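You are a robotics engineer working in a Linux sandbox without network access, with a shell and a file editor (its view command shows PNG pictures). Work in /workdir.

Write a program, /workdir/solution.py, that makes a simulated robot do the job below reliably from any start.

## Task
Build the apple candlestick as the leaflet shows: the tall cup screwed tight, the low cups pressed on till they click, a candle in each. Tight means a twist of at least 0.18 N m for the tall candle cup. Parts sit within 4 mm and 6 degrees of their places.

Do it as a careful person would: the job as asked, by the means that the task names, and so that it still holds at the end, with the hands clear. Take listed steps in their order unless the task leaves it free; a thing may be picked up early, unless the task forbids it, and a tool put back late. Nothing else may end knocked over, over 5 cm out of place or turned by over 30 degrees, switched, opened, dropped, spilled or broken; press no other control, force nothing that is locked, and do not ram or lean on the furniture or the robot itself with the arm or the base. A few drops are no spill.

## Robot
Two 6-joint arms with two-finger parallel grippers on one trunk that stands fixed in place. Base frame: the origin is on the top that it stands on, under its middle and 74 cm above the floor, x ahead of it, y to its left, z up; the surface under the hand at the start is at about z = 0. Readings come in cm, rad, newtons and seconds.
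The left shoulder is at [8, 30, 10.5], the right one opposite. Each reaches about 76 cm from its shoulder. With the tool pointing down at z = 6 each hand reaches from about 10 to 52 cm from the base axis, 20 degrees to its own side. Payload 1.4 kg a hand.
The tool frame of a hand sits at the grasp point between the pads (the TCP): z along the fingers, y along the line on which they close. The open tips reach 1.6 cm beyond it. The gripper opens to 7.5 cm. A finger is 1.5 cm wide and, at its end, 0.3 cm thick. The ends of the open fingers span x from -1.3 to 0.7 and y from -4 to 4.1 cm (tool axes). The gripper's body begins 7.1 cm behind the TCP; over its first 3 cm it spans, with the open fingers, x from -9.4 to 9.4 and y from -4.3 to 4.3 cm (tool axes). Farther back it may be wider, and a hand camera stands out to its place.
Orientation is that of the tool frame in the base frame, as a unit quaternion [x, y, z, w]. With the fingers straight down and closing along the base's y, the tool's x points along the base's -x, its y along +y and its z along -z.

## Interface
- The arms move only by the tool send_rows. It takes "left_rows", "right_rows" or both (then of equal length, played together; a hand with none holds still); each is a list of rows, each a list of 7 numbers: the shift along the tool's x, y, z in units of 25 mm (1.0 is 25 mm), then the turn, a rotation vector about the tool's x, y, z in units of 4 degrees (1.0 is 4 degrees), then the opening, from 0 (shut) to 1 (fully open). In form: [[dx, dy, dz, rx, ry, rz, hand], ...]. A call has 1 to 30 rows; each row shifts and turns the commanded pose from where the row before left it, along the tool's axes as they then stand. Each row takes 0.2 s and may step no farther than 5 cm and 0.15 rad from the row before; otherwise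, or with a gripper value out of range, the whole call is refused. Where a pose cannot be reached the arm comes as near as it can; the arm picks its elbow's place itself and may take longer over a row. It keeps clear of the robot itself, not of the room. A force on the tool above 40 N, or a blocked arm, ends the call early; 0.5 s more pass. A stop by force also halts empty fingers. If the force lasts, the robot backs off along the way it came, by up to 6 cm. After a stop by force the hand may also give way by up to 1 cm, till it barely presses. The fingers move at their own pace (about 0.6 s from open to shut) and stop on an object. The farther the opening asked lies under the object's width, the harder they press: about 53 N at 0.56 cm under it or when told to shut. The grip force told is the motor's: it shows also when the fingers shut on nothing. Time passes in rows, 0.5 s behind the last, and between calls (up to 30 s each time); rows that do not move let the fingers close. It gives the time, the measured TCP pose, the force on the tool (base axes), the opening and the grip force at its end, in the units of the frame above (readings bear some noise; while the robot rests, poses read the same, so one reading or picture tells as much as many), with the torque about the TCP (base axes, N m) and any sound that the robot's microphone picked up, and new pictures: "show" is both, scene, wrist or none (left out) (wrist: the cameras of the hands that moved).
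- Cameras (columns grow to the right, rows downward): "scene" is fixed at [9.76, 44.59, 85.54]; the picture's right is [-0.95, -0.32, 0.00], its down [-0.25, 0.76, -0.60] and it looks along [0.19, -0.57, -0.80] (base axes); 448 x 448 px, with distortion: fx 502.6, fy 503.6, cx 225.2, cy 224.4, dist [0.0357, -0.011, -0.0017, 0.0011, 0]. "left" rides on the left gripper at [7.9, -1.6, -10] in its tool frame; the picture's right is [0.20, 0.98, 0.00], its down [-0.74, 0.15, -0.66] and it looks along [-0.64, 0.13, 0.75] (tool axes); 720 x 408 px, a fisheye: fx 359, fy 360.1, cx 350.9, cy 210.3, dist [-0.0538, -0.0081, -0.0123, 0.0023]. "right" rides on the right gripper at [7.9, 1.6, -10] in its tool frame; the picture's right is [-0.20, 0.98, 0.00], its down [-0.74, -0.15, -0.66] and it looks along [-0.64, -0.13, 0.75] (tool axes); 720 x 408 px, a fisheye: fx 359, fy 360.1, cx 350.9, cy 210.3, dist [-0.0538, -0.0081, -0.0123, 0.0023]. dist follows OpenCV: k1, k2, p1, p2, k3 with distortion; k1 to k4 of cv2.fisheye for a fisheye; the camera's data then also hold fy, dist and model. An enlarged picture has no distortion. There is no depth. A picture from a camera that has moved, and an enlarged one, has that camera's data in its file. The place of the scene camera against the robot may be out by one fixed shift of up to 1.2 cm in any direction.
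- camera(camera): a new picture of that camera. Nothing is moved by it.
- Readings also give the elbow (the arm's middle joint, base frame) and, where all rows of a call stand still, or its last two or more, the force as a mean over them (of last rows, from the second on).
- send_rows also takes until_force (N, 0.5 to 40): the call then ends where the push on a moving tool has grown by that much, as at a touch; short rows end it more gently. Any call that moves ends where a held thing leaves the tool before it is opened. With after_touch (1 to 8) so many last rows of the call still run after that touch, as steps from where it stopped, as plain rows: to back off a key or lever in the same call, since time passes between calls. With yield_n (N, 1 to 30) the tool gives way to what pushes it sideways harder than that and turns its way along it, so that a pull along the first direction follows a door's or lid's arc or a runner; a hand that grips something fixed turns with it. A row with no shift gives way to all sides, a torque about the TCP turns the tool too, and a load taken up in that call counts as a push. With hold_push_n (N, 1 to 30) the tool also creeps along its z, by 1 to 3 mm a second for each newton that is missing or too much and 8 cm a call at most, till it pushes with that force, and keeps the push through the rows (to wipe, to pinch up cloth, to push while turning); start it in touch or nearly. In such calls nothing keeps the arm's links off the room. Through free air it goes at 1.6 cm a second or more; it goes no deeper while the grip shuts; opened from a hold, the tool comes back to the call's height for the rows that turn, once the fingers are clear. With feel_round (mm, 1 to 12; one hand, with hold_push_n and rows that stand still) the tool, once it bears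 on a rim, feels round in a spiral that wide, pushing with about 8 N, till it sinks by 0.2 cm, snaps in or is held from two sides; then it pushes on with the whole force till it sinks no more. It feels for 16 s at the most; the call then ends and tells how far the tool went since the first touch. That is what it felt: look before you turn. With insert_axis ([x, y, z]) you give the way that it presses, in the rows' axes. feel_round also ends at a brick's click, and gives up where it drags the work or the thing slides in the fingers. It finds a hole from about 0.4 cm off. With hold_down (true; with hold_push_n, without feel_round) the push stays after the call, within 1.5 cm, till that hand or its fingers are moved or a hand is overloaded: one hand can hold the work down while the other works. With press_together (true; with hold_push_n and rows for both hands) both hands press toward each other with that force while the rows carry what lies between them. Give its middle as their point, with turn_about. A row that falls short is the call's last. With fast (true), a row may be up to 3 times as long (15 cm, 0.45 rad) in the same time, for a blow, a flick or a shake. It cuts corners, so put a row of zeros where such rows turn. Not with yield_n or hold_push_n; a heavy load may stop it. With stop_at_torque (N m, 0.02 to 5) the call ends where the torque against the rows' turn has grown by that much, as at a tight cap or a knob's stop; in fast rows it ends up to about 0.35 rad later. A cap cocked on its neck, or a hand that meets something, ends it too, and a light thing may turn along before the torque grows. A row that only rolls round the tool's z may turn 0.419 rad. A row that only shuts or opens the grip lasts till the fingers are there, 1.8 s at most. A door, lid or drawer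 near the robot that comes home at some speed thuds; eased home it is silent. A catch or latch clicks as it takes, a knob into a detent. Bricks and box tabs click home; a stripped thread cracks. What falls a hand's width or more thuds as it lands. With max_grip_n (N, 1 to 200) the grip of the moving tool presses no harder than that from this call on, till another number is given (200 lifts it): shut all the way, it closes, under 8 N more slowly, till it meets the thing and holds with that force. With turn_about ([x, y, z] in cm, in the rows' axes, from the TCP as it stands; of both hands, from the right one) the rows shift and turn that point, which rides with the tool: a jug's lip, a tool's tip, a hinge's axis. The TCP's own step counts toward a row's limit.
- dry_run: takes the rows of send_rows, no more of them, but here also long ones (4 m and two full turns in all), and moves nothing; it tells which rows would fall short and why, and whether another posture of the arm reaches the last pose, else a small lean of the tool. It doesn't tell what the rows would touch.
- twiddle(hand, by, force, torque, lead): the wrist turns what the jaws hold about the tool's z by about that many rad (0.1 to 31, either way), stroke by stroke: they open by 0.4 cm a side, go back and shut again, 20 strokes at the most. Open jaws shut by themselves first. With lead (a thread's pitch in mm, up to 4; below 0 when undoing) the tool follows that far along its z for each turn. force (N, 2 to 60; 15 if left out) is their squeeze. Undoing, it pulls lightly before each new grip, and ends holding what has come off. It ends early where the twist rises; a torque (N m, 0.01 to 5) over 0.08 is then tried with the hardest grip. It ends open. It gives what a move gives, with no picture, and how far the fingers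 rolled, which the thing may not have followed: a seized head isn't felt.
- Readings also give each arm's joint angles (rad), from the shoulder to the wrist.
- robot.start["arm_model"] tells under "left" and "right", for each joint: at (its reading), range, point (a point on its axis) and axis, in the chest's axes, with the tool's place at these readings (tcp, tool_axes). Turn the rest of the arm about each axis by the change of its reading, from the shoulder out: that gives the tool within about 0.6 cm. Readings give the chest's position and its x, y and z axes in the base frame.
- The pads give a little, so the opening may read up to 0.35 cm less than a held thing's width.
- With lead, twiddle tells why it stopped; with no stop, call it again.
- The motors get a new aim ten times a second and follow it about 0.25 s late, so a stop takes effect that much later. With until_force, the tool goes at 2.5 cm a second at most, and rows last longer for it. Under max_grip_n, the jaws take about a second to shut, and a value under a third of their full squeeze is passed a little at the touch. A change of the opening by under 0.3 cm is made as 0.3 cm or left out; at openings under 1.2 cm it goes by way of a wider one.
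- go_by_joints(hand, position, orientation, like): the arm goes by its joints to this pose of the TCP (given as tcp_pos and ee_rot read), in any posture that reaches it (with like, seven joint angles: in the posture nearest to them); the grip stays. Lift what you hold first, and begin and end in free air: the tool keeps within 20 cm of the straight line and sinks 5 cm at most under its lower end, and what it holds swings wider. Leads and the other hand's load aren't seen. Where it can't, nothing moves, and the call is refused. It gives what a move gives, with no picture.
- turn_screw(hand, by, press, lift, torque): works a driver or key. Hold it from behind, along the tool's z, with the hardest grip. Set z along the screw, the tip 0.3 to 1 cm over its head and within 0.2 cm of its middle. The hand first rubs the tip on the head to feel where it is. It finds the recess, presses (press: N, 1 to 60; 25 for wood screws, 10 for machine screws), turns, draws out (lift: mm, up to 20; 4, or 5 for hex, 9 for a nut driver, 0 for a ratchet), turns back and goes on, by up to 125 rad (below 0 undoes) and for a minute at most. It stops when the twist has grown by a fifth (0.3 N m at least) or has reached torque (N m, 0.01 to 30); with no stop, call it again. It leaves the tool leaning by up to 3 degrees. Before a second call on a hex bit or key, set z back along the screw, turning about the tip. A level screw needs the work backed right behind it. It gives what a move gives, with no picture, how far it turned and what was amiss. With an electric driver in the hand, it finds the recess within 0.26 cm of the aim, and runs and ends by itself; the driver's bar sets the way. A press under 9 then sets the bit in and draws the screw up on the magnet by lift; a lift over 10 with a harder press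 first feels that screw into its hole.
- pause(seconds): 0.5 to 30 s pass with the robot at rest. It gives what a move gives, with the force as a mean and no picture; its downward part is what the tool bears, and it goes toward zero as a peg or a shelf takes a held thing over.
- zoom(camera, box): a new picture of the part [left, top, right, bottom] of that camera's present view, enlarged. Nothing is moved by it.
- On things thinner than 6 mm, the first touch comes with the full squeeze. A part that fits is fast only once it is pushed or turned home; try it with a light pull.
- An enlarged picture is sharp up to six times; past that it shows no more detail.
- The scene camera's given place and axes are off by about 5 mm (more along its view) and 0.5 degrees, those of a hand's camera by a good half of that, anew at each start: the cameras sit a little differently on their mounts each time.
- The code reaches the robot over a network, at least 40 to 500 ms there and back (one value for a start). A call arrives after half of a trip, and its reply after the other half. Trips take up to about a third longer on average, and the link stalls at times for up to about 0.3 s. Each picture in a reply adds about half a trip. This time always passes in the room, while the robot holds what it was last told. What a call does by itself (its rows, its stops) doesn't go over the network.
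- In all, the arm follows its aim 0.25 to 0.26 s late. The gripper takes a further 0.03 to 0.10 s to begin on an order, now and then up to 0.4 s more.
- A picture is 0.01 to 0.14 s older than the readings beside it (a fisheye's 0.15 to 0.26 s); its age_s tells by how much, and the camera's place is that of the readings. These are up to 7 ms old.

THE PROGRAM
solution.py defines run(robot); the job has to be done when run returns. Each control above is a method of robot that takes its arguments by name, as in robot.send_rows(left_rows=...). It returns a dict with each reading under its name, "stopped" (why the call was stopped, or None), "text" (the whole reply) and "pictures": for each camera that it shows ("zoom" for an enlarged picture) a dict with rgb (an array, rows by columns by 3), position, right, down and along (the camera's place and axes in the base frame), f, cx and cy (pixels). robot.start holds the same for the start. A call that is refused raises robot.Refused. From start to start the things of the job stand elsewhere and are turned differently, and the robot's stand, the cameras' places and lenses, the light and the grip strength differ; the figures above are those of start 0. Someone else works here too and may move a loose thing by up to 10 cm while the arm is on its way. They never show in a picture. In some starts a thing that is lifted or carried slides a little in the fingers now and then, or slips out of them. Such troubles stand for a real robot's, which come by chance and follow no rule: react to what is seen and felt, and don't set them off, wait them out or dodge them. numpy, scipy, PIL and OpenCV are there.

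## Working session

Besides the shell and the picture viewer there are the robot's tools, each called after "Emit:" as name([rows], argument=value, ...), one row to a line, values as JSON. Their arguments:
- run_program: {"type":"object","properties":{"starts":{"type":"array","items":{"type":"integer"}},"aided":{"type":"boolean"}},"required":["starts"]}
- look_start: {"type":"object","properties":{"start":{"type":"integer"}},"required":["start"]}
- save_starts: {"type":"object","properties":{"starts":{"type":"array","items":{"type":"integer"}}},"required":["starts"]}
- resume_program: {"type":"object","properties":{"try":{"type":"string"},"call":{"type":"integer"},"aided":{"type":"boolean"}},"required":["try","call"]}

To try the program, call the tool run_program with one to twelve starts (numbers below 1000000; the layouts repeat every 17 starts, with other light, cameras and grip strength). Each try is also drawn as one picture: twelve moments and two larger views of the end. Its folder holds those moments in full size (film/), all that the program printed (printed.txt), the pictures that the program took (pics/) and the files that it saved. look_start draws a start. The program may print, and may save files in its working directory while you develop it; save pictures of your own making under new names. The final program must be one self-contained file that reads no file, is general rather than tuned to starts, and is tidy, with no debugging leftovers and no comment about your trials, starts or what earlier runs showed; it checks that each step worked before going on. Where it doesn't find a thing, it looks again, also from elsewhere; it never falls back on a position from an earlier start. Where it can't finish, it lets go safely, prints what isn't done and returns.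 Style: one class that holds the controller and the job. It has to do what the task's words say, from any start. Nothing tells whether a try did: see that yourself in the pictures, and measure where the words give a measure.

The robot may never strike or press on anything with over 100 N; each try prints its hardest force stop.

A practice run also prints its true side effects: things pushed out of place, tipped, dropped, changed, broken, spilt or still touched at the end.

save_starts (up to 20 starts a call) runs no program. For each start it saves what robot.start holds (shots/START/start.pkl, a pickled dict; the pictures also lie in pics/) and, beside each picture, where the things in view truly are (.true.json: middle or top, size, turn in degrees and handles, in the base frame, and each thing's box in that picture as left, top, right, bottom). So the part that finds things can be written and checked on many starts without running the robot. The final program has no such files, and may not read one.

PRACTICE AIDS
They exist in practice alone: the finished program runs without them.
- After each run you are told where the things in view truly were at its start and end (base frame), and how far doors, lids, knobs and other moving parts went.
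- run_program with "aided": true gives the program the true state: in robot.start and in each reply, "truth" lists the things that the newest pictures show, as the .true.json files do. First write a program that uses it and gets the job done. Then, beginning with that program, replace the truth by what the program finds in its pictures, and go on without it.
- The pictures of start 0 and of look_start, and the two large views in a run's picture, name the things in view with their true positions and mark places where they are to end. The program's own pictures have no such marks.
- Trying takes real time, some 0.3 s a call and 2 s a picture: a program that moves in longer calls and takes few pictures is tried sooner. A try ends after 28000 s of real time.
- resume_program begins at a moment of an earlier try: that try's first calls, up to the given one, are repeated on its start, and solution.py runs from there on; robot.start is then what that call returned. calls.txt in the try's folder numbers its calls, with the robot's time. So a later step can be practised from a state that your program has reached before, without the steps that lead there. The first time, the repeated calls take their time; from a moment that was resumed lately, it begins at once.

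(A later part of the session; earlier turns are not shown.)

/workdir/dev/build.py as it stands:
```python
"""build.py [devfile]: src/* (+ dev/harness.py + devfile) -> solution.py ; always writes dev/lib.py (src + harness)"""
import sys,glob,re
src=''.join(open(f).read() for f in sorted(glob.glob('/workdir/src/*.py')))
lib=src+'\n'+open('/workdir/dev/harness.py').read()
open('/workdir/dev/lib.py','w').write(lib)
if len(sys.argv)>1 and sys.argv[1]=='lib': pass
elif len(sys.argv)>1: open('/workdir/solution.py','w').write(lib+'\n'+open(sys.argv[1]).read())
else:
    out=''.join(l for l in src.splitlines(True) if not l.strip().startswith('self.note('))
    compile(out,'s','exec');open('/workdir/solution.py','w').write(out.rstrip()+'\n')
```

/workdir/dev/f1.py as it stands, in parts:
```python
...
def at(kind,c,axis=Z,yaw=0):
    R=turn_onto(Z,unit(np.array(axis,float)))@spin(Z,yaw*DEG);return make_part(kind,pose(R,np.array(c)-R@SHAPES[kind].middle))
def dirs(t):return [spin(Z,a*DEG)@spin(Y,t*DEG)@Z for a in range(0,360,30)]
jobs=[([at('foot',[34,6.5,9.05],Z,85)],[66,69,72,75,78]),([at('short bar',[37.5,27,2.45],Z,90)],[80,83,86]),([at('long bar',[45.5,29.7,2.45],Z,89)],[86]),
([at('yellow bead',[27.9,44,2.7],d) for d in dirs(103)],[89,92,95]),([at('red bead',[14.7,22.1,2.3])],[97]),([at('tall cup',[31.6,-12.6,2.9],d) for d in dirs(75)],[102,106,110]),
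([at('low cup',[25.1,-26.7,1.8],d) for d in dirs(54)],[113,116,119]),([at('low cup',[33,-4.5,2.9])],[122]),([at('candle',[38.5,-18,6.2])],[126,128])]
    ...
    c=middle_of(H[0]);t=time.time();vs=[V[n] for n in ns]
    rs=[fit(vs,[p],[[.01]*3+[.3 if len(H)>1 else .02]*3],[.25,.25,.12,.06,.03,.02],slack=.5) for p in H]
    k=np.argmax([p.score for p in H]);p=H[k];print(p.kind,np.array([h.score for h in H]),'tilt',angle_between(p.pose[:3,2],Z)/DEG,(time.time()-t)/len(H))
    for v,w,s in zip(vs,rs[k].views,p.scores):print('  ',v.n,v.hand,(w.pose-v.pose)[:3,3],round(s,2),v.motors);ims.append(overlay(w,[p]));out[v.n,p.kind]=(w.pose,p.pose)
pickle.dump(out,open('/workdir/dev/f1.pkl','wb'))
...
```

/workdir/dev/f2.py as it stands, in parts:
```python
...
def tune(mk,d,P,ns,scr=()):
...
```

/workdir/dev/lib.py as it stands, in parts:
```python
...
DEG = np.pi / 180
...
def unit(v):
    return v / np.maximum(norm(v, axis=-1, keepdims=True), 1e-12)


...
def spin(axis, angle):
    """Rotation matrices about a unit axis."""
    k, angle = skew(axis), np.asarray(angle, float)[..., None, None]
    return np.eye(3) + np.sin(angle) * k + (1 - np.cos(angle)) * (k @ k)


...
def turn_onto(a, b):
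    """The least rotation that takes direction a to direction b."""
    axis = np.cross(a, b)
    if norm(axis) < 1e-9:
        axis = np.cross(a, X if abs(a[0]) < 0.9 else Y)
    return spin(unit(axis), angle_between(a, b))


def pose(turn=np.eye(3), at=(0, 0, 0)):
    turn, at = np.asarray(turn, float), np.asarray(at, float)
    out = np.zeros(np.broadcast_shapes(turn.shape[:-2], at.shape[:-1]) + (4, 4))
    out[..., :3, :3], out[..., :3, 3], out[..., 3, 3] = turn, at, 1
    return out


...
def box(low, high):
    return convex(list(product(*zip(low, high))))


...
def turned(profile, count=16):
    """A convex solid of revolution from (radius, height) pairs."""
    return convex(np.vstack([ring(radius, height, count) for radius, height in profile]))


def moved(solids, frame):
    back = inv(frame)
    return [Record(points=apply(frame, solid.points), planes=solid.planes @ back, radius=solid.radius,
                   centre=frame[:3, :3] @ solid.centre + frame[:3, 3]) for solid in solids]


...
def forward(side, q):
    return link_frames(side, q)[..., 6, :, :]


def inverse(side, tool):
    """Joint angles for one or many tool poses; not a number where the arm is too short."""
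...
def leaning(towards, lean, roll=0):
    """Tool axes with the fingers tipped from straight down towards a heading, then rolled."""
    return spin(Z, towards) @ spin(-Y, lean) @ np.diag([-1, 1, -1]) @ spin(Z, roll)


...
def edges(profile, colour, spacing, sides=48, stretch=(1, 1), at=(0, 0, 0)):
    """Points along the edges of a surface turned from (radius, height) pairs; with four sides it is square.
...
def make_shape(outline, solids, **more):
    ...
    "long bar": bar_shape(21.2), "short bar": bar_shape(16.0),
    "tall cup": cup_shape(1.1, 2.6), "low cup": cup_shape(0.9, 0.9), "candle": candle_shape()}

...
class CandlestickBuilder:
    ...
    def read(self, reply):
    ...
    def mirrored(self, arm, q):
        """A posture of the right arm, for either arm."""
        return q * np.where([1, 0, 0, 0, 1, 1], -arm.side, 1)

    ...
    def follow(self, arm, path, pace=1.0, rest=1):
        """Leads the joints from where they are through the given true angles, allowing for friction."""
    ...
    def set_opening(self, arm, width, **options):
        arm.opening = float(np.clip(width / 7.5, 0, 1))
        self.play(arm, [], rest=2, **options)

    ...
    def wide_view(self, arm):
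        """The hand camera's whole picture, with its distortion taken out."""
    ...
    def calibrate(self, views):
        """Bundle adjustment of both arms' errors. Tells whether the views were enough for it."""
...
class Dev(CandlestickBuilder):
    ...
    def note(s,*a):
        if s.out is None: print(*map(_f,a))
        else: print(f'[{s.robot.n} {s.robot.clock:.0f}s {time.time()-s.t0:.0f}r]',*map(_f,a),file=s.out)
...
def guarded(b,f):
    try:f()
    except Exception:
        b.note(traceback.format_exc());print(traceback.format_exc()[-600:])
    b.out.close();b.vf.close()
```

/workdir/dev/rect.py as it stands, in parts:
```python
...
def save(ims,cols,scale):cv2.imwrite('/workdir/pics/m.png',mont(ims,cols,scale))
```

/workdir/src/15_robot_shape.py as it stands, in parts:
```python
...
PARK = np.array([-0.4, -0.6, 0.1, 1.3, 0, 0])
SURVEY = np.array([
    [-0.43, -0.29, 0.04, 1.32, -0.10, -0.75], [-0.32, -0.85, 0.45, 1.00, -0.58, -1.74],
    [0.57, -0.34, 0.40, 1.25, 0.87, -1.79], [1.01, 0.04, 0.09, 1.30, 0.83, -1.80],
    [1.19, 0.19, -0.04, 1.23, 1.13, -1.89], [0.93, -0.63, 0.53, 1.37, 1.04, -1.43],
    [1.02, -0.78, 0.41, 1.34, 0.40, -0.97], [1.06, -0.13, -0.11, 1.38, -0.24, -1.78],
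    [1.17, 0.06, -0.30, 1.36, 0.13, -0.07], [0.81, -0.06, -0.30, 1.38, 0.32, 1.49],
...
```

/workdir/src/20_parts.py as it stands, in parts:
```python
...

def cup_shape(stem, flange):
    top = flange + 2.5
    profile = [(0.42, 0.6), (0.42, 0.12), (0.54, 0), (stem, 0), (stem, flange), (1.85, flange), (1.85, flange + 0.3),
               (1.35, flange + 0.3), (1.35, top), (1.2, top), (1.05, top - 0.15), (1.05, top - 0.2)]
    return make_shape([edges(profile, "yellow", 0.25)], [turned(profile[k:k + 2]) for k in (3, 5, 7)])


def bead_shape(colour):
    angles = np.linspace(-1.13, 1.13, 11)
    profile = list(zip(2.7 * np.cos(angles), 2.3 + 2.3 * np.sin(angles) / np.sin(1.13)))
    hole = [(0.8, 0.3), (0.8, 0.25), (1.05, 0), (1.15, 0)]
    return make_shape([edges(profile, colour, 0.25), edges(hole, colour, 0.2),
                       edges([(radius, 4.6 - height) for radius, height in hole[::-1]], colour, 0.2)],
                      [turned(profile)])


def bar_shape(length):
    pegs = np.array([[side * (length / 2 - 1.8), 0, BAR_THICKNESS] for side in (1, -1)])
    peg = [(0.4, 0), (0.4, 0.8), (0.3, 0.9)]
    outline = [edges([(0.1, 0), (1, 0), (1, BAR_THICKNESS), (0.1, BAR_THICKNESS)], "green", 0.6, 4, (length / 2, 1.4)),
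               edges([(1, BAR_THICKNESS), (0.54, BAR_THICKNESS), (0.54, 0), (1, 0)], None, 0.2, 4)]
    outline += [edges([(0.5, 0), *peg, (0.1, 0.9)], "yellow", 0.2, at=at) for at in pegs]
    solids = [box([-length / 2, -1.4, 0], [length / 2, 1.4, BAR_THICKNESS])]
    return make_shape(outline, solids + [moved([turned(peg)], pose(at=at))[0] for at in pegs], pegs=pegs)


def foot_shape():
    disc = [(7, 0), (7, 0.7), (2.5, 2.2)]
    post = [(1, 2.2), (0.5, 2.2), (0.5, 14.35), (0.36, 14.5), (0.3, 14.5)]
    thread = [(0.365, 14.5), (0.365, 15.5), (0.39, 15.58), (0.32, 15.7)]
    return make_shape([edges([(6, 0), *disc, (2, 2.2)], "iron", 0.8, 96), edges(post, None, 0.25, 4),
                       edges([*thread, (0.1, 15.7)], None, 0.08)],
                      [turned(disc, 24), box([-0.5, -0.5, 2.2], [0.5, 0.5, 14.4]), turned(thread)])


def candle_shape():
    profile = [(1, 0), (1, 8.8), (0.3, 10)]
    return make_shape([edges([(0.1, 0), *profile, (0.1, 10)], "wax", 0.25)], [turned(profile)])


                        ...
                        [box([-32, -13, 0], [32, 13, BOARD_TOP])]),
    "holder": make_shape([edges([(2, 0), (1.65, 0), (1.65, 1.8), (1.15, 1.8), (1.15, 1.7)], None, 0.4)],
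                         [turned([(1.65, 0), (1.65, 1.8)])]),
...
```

View /workdir/pics/m.png

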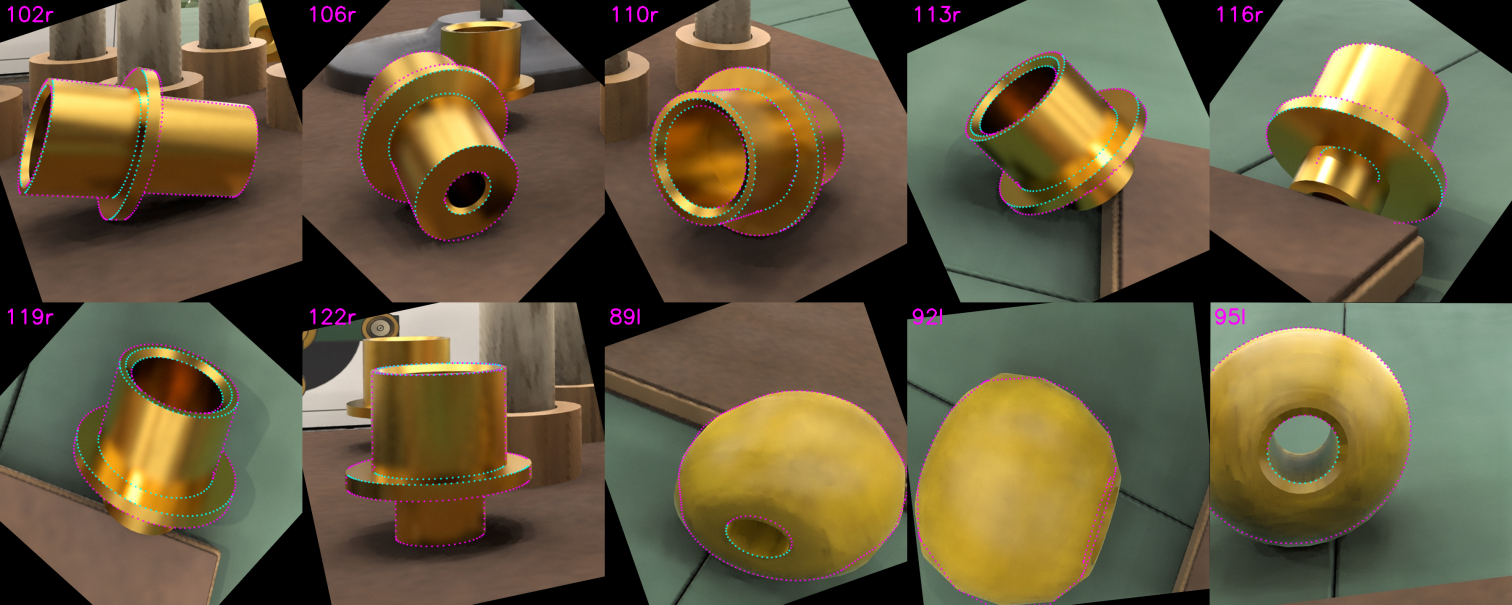

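```bash
cd /workdir; sed -i '/^tune(cup/d;/^R=turn/,$d' dev/f2.py; cat >> dev/f2.py <<'E'
import lib
def nocol(f):
    def g(d):
        s=f(d);s.outline=[(None,p) for _,p in s.outline];return s
    return g
R=turn_onto(Z,unit(np.array([-.1,-.97,.22])))
tune(nocol(bead),[1.2,2.5,2.1,1.9,2.8,.6,.97,.78,.2],pose(R,np.array([26.3,44.6,2.8])-2.3*R[:,2]),[89,92,95])
def bar(d):
    L,W,T,px,pr,ph,pc,h=d;peg=[(pr,0),(pr,ph-pc),(pr-pc,ph)];P=[[s*px,0,T] for s in(1,-1)]
    return make_shape([edges([(.1,0),(1,0),(1,T),(.1,T)],None,.4,4,(L,W)),edges([(1,T),(h,T),(h,0),(1,0)],None,.15,4)]+[edges([(.5,0),*peg,(.1,ph)],'yellow',.1,at=a) for a in P],[box([-L,-W,0],[L,W,T])]+[moved([turned(peg)],pose(at=a))[0] for a in P])
tune(bar,[8,1.4,1.6,6.2,.38,.9,.08,.54],pose(spin(Z,91*DEG),[36.1,27.5,1.3]),[80,83,86])
def foot(d):
    r,e,fr,fz,s,sz,c,tr,top=d;disc=[(r,0),(r,e),(fr,fz)];th=[(tr,sz+c),(tr,top-.2),(.39,top-.12),(.32,top)]
    return make_shape([edges([(6,0),*disc,(2,fz)],None,.4,96),edges([(fr+.1,fz-.1),(fr,fz),(fr-.1,fz)],None,.4),edges([(1,fz),(s,fz),(s,sz),(s-c,sz+c),(.3,sz+c)],None,.2,4),edges([*th,(.1,top)],None,.08)],[turned(disc,24),box([-s,-s,fz],[s,s,sz]),turned(th)])
tune(foot,[7,.7,2.5,2.2,.5,14.35,.14,.365,15.7],pose(spin(Z,86*DEG),[33.15,6.95,1.2]),[66,69,72,75,78])
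def candle(d):
    r,z,t,h,hr,hh,hi=d;p=[(r,0),(r,z),(t,h)]
    return make_shape([edges([*p,(.1,h)],None,.2),edges([(2,0),(hr,0),(hr,hh),(hi,hh),(hi,hh-.1)],None,.2)],[turned(p),turned([(hr,0),(hr,hh)])])
tune(candle,[1,8.8,.3,10,1.65,1.8,1.15],pose(at=[38,-17.5,1.2]),[126,128])
save(ims,5,.42)
E
python3 dev/f2.py
```

```text
[1.27 2.55 2.1  1.95 2.7  0.66 1.15 0.78 0.25] 0.6115348525399721 [26.15 44.48  2.37]
[7.96 1.4  1.57 6.19 0.38 0.89 0.09 0.54] 0.768437734871914 [36.06 27.58  2.54]
[ 6.97  0.72  2.4   2.2   0.5  14.38  0.12  0.39 15.7 ] 0.7309294834657074 [33.12  7.02  9.08]
[ 1.    8.85  0.27 10.    1.7   1.8   1.06] 0.8109314586408763 [ 37.99 -17.62   6.21]
```

View /workdir/pics/m.png

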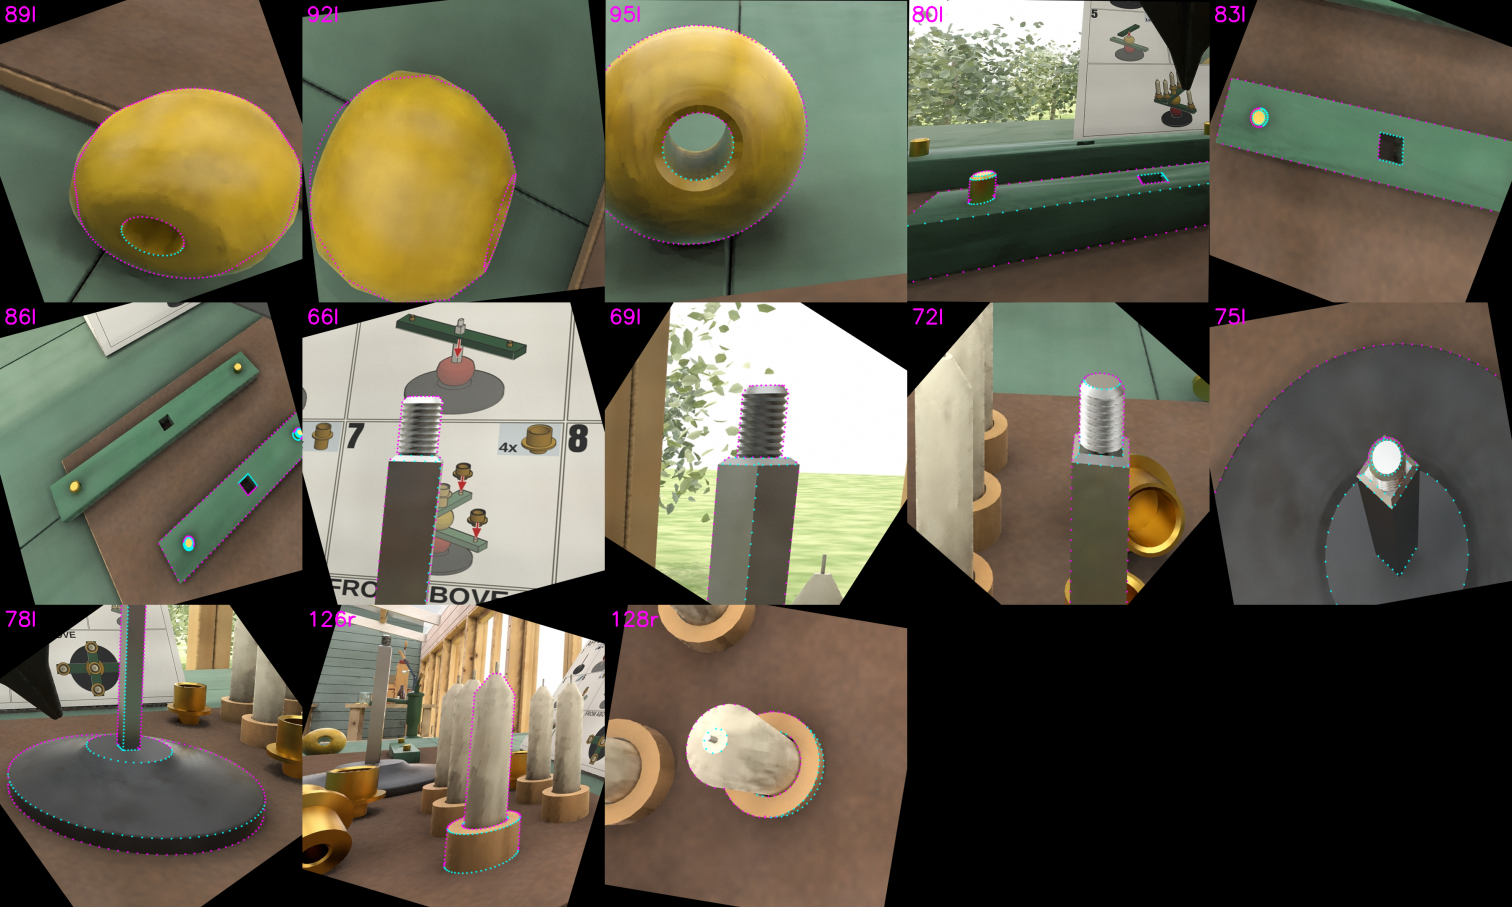

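```bash
cd /workdir; sed -i '/^R=turn/,$d' dev/f2.py; cat >> dev/f2.py <<'E'
def bead(d):
    r0,r1,z1,r2,z2,r3,z3,r4,z4,r5,h,hc,hr,hd,tc,td=d
    pr=[(hr,hd+.05),(hr,hd),(hc,0),(r0,0),(r1,z1),(r2,z2),(r3,z3),(r4,z4),(r5,h),(tc,h-td),(tc,h-td-.05)]
    return make_shape([edges(pr,None,.12)],[turned(pr[3:-2])])
for sg in (1,-1):
  a=unit(np.array([-.1,-.97,.22]));
R=turn_onto(Z,-a)
tune(bead,[1.2,2.05,.6,2.6,1.7,2.75,2.9,2.35,4.1,1.5,4.7,1.05,.8,.25,.8,0],pose(R,np.array([26.2,44.5,2.6])-2.3*R[:,2]),[89,92,95])
R=turn_onto(Z,-Z)
tune(bead,[1.2,2.05,.6,2.6,1.7,2.75,2.9,2.35,4.1,1.5,4.7,1.05,.8,.25,.8,0],pose(R,np.array([13.4,22.2,2.4])-2.3*R[:,2]),[97])
save(ims,4,.55)
E
python3 dev/f2.py
```

```text
[1.17 2.05 0.65 2.59 1.75 2.73 2.9  2.35 4.1  1.5  4.71 0.97 0.78 0.25 0.75 0.  ] 0.7760984013005733 [26.21 44.41  2.72]
[1.24 2.04 0.6  2.59 1.75 2.71 2.93 2.46 3.97 1.5  4.7  1.15 0.7  0.26 0.9  0.  ] 0.897599920261438 [13.08 22.05  2.59]
```

View /workdir/pics/m.png

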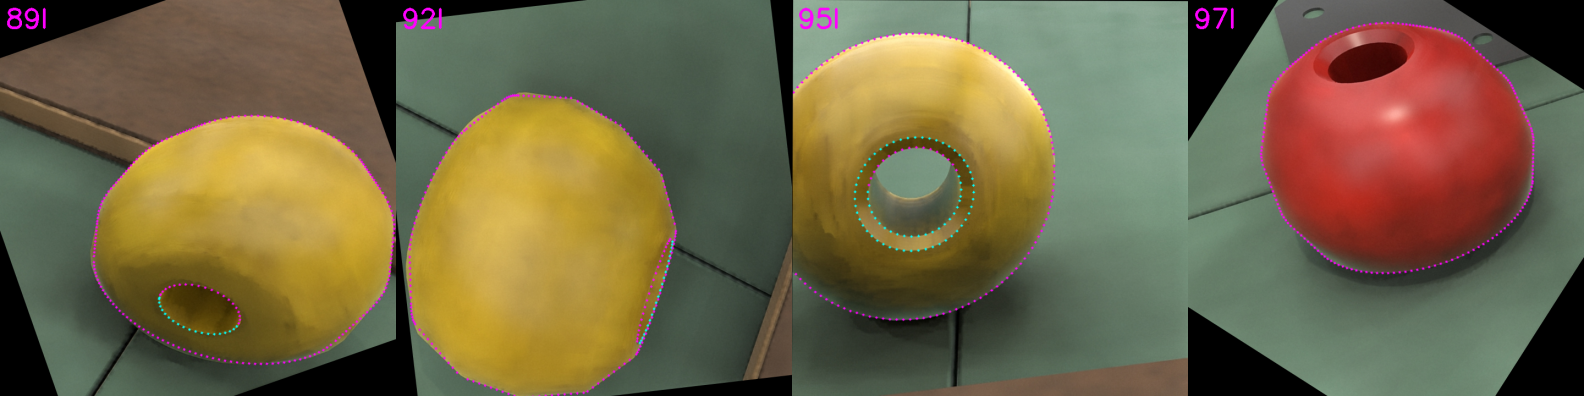

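```bash
cd /workdir; python3 - <<'E'
s=open('src/20_parts.py').read()
a=s.index('def cup_shape');b=s.index('def bar_shape')
s=s[:a]+'''def cup_shape(stem, flange):
    top = flange + 2.5
    profile = [(0.42, 0.2), (0.42, 0.13), (0.55, 0), (stem, 0), (stem, flange), (1.95, flange), (1.95, flange + 0.35),
               (1.42, flange + 0.35), (1.42, top), (1.26, top), (1.08, top - 0.18), (1.08, top - 0.25)]
    return make_shape([edges(profile, "yellow", 0.25)], [turned(profile[k:k + 2]) for k in (3, 5, 7)])


def bead_shape(colour):
    profile = [(1.2, 0), (2.05, 0.6), (2.6, 1.7), (2.7, 2.88), (2.35, 4.02), (1.5, 4.6)]
    return make_shape([edges([(1, 0), *profile, (1, 4.6)], colour, 0.25),
                       edges([(0.78, 0.3), (0.78, 0.22), (0.98, 0), (1.1, 0)], colour, 0.2),
                       edges([(1, 4.6), (0.77, 4.6), (0.77, 4.5)], colour, 0.15)], [turned(profile)])


'''+s[b:]
s=s.replace('peg = [(0.4, 0), (0.4, 0.8), (0.3, 0.9)]','peg = [(0.38, 0), (0.38, 0.81), (0.29, 0.9)]').replace('(7, 0.7), (2.5, 2.2)','(7, 0.7), (2.4, 2.2)').replace('(0.5, 14.35), (0.36, 14.5)','(0.5, 14.38), (0.38, 14.5)').replace('[(0.365, 14.5), (0.365, 15.5), (0.39, 15.58), (0.32, 15.7)]','[(0.38, 14.5), (0.38, 15.59), (0.31, 15.7)]').replace('(1, 8.8), (0.3, 10)','(1, 8.85), (0.27, 10)').replace('1.65','1.7').replace('1.15, 1.8), (1.15,','1.07, 1.8), (1.07,')
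open('src/20_parts.py','w').write(s)
s=open('dev/f1.py').read()
s=s.replace("np.array(c)-R@","spin(Z,1.3*DEG)@np.array(c)+[-.75,-.25,0]-R@").replace('yaw*DEG','(yaw+1.3)*DEG').replace("[14.7,22.1,2.3])","[14.7,22.1,2.3],-Z)").replace('slack=.5','slack=.3').replace(',v.motors)',')')
open('dev/f1.py','w').write(s)
E
python3 dev/build.py lib; python3 dev/f1.py
```

```text
foot [0.73] tilt 0.4197831944208109 0.06131148338317871
   66 left [-0.01  0.05 -0.07] 0.64
   69 left [ 0.02 -0.11 -0.03] 0.7
   72 left [-0.03 -0.01 -0.07] 0.72
   75 left [-0.04  0.11  0.03] 0.82
   78 left [ 0.07 -0.12 -0.06] 0.76
short bar [0.74] tilt 0.25783110041431956 0.03582763671875
   80 left [ 0.06 -0.1   0.01] 0.6
   83 left [ 0.1   0.04 -0.04] 0.88
   86 left [-0.05  0.12 -0.06] 0.76
long bar [0.72] tilt 0.17744941300069447 0.015849590301513672
   86 left [-0.08  0.21  0.01] 0.72
yellow bead [0.28 0.24 0.27 0.62 0.61 0.27 0.32 0.34 0.3  0.3  0.3  0.28] tilt 101.89181704795669 0.030763328075408936
   89 left [-0.    0.03 -0.03] 0.62
   92 left [-0.2   0.   -0.25] 0.51
   95 left [-0.03 -0.17 -0.12] 0.73
red bead [0.55] tilt 179.72391796544116 0.014095544815063477
   97 left [ 0.41  0.13 -0.32] 0.55
tall cup [0.13 0.18 0.16 0.49 0.5  0.17 0.15 0.12 0.15 0.21 0.21 0.14] tilt 75.42527715309151 0.036314924558003746
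   102 right [-1.1  -0.22  0.31] 0.53
   106 right [ 0.08  0.31 -0.04] 0.28
   110 right [-0.43  0.53  0.28] 0.67
low cup [0.16 0.14 0.13 0.14 0.12 0.11 0.14 0.15 0.64 0.65 0.65 0.17] tilt 54.4499124614638 0.03540674845377604
   113 right [ 1.46 -0.02  0.41] 0.71
   116 right [-0.17  0.99  0.05] 0.47
   119 right [0.28 0.29 0.91] 0.74
low cup [0.6] tilt 0.5198471735529913 0.014416217803955078
   122 right [-1.16  0.07  0.09] 0.6
candle [0.56] tilt 1.1397979979605863 0.02165985107421875
   126 right [0.14 0.16 0.07] 0.53
   128 right [0.11 0.1  0.05] 0.64
```

```bash
cd /workdir; sed -i '/^def nocol/,$d' dev/f2.py; cat >> dev/f2.py <<'E'
tune(cup,[1.2,2.8,.33,1.85,1.35,2.03,1.2,1.03,.17,.53,.4,.12],F[102,'tall cup'][1],[102,106,110])
tune(cup,[.9,1.08,.33,1.85,1.35,2.03,1.2,1.03,.17,.53,.4,.12],F[113,'low cup'][1],[113,116,119])
tune(cup,[.9,1.08,.33,1.85,1.35,2.03,1.2,1.03,.17,.53,.4,.12],F[122,'low cup'][1],[122])
E
python3 dev/f2.py
```

```text
[1.2  2.82 0.32 1.85 1.35 2.03 1.2  1.14 0.22 0.53 0.45 0.22] 0.6653348379348113 [ 31.04 -12.18   2.91]
[0.9  1.1  0.3  1.85 1.35 2.02 1.2  1.04 0.16 0.71 0.3  0.22] 0.7472070493587106 [ 24.71 -26.45   1.98]
[0.92 1.13 0.32 1.89 1.38 2.07 1.3  1.09 0.17 0.63 0.35 0.12] 0.7666644239384761 [32.85 -4.02  2.79]
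```

```bash
cd /workdir; python3 - <<'E'
s=open('src/20_parts.py').read()
a=s.index('def cup_shape');b=s.index('def bead_shape')
s=s[:a]+'''def cup_shape(stem, flange):
    top = flange + 2.3
    profile = [(0.41, 0.2), (0.41, 0.12), (0.53, 0), (stem, 0), (stem, flange), (1.85, flange), (1.85, flange + 0.3),
               (1.35, flange + 0.3), (1.35, top), (1.2, top), (1.04, top - 0.16), (1.04, top - 0.25)]
    return make_shape([edges(profile, "yellow", 0.25)], [turned(profile[k:k + 2]) for k in (3, 5, 7)])


'''+s[b:]
s=s.replace('cup_shape(1.1, 2.6)','cup_shape(1.2, 2.8)').replace('cup_shape(0.9, 0.9)','cup_shape(0.9, 1.1)')
open('src/20_parts.py','w').write(s)
s=open('src/15_robot_shape.py').read()
s=s.replace('[1.06, -0.13, -0.11, 1.38, -0.24, -1.78]','[0.60, -1.10, 0.75, 1.15, 0.00, 0.00]')
open('src/15_robot_shape.py','w').write(s)
E
cat > dev/t3.py <<'E'
def run(robot):
    b=Dev(robot)
    def job():
        V=[]
        for a in b.arms:
            b.follow(a,[inverse(a.side,pose(leaning(0,20*DEG),[39,30*a.side,20])),b.mirrored(a,PARK)]);b.set_opening(a,0)
        for a in b.arms:
            for q in SURVEY:
                b.follow(a,b.mirrored(a,q),rest=3);V.append(b.wide_view(a))
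            b.follow(a,b.mirrored(a,PARK))
        b.note(b.calibrate(V));pickle.dump(([a.errors for a in b.arms],[v.pose for v in V],b.landmarks),open('cal.pkl','wb'))
    guarded(b,job)
E
python3 dev/build.py dev/t3.py; python3 -c "
import sys;sys.path.insert(0,'dev')
from lib import *
print(forward(-1,SURVEY)[:,:3,3].round(0).tolist())"
```

```text
[[29.0, -42.0, 25.0], [29.0, -32.0, 30.0], [34.0, -31.0, 26.0], [35.0, -12.0, 24.0], [35.0, -3.0, 28.0], [27.0, -29.0, 29.0], [22.0, -23.0, 25.0], [17.0, -23.0, 16.0], [21.0, -1.0, 25.0], [30.0, -6.0, 30.0], [33.0, -8.0, 25.0], [23.0, -16.0, 29.0], [24.0, -18.0, 24.0]]
```

```bash
cd /workdir; sed -i 's/\[0.60, -1.10, 0.75, 1.15, 0.00, 0.00\]/[0.60, -1.10, 0.50, 1.30, 0.00, 0.00]/' src/15_robot_shape.py; python3 dev/build.py dev/t3.py; python3 -c "
import sys;sys.path.insert(0,'dev')
from lib import *
print(forward(-1,SURVEY)[7,:3,3])"
```

```text
[ 14.95 -23.87  22.41]
```

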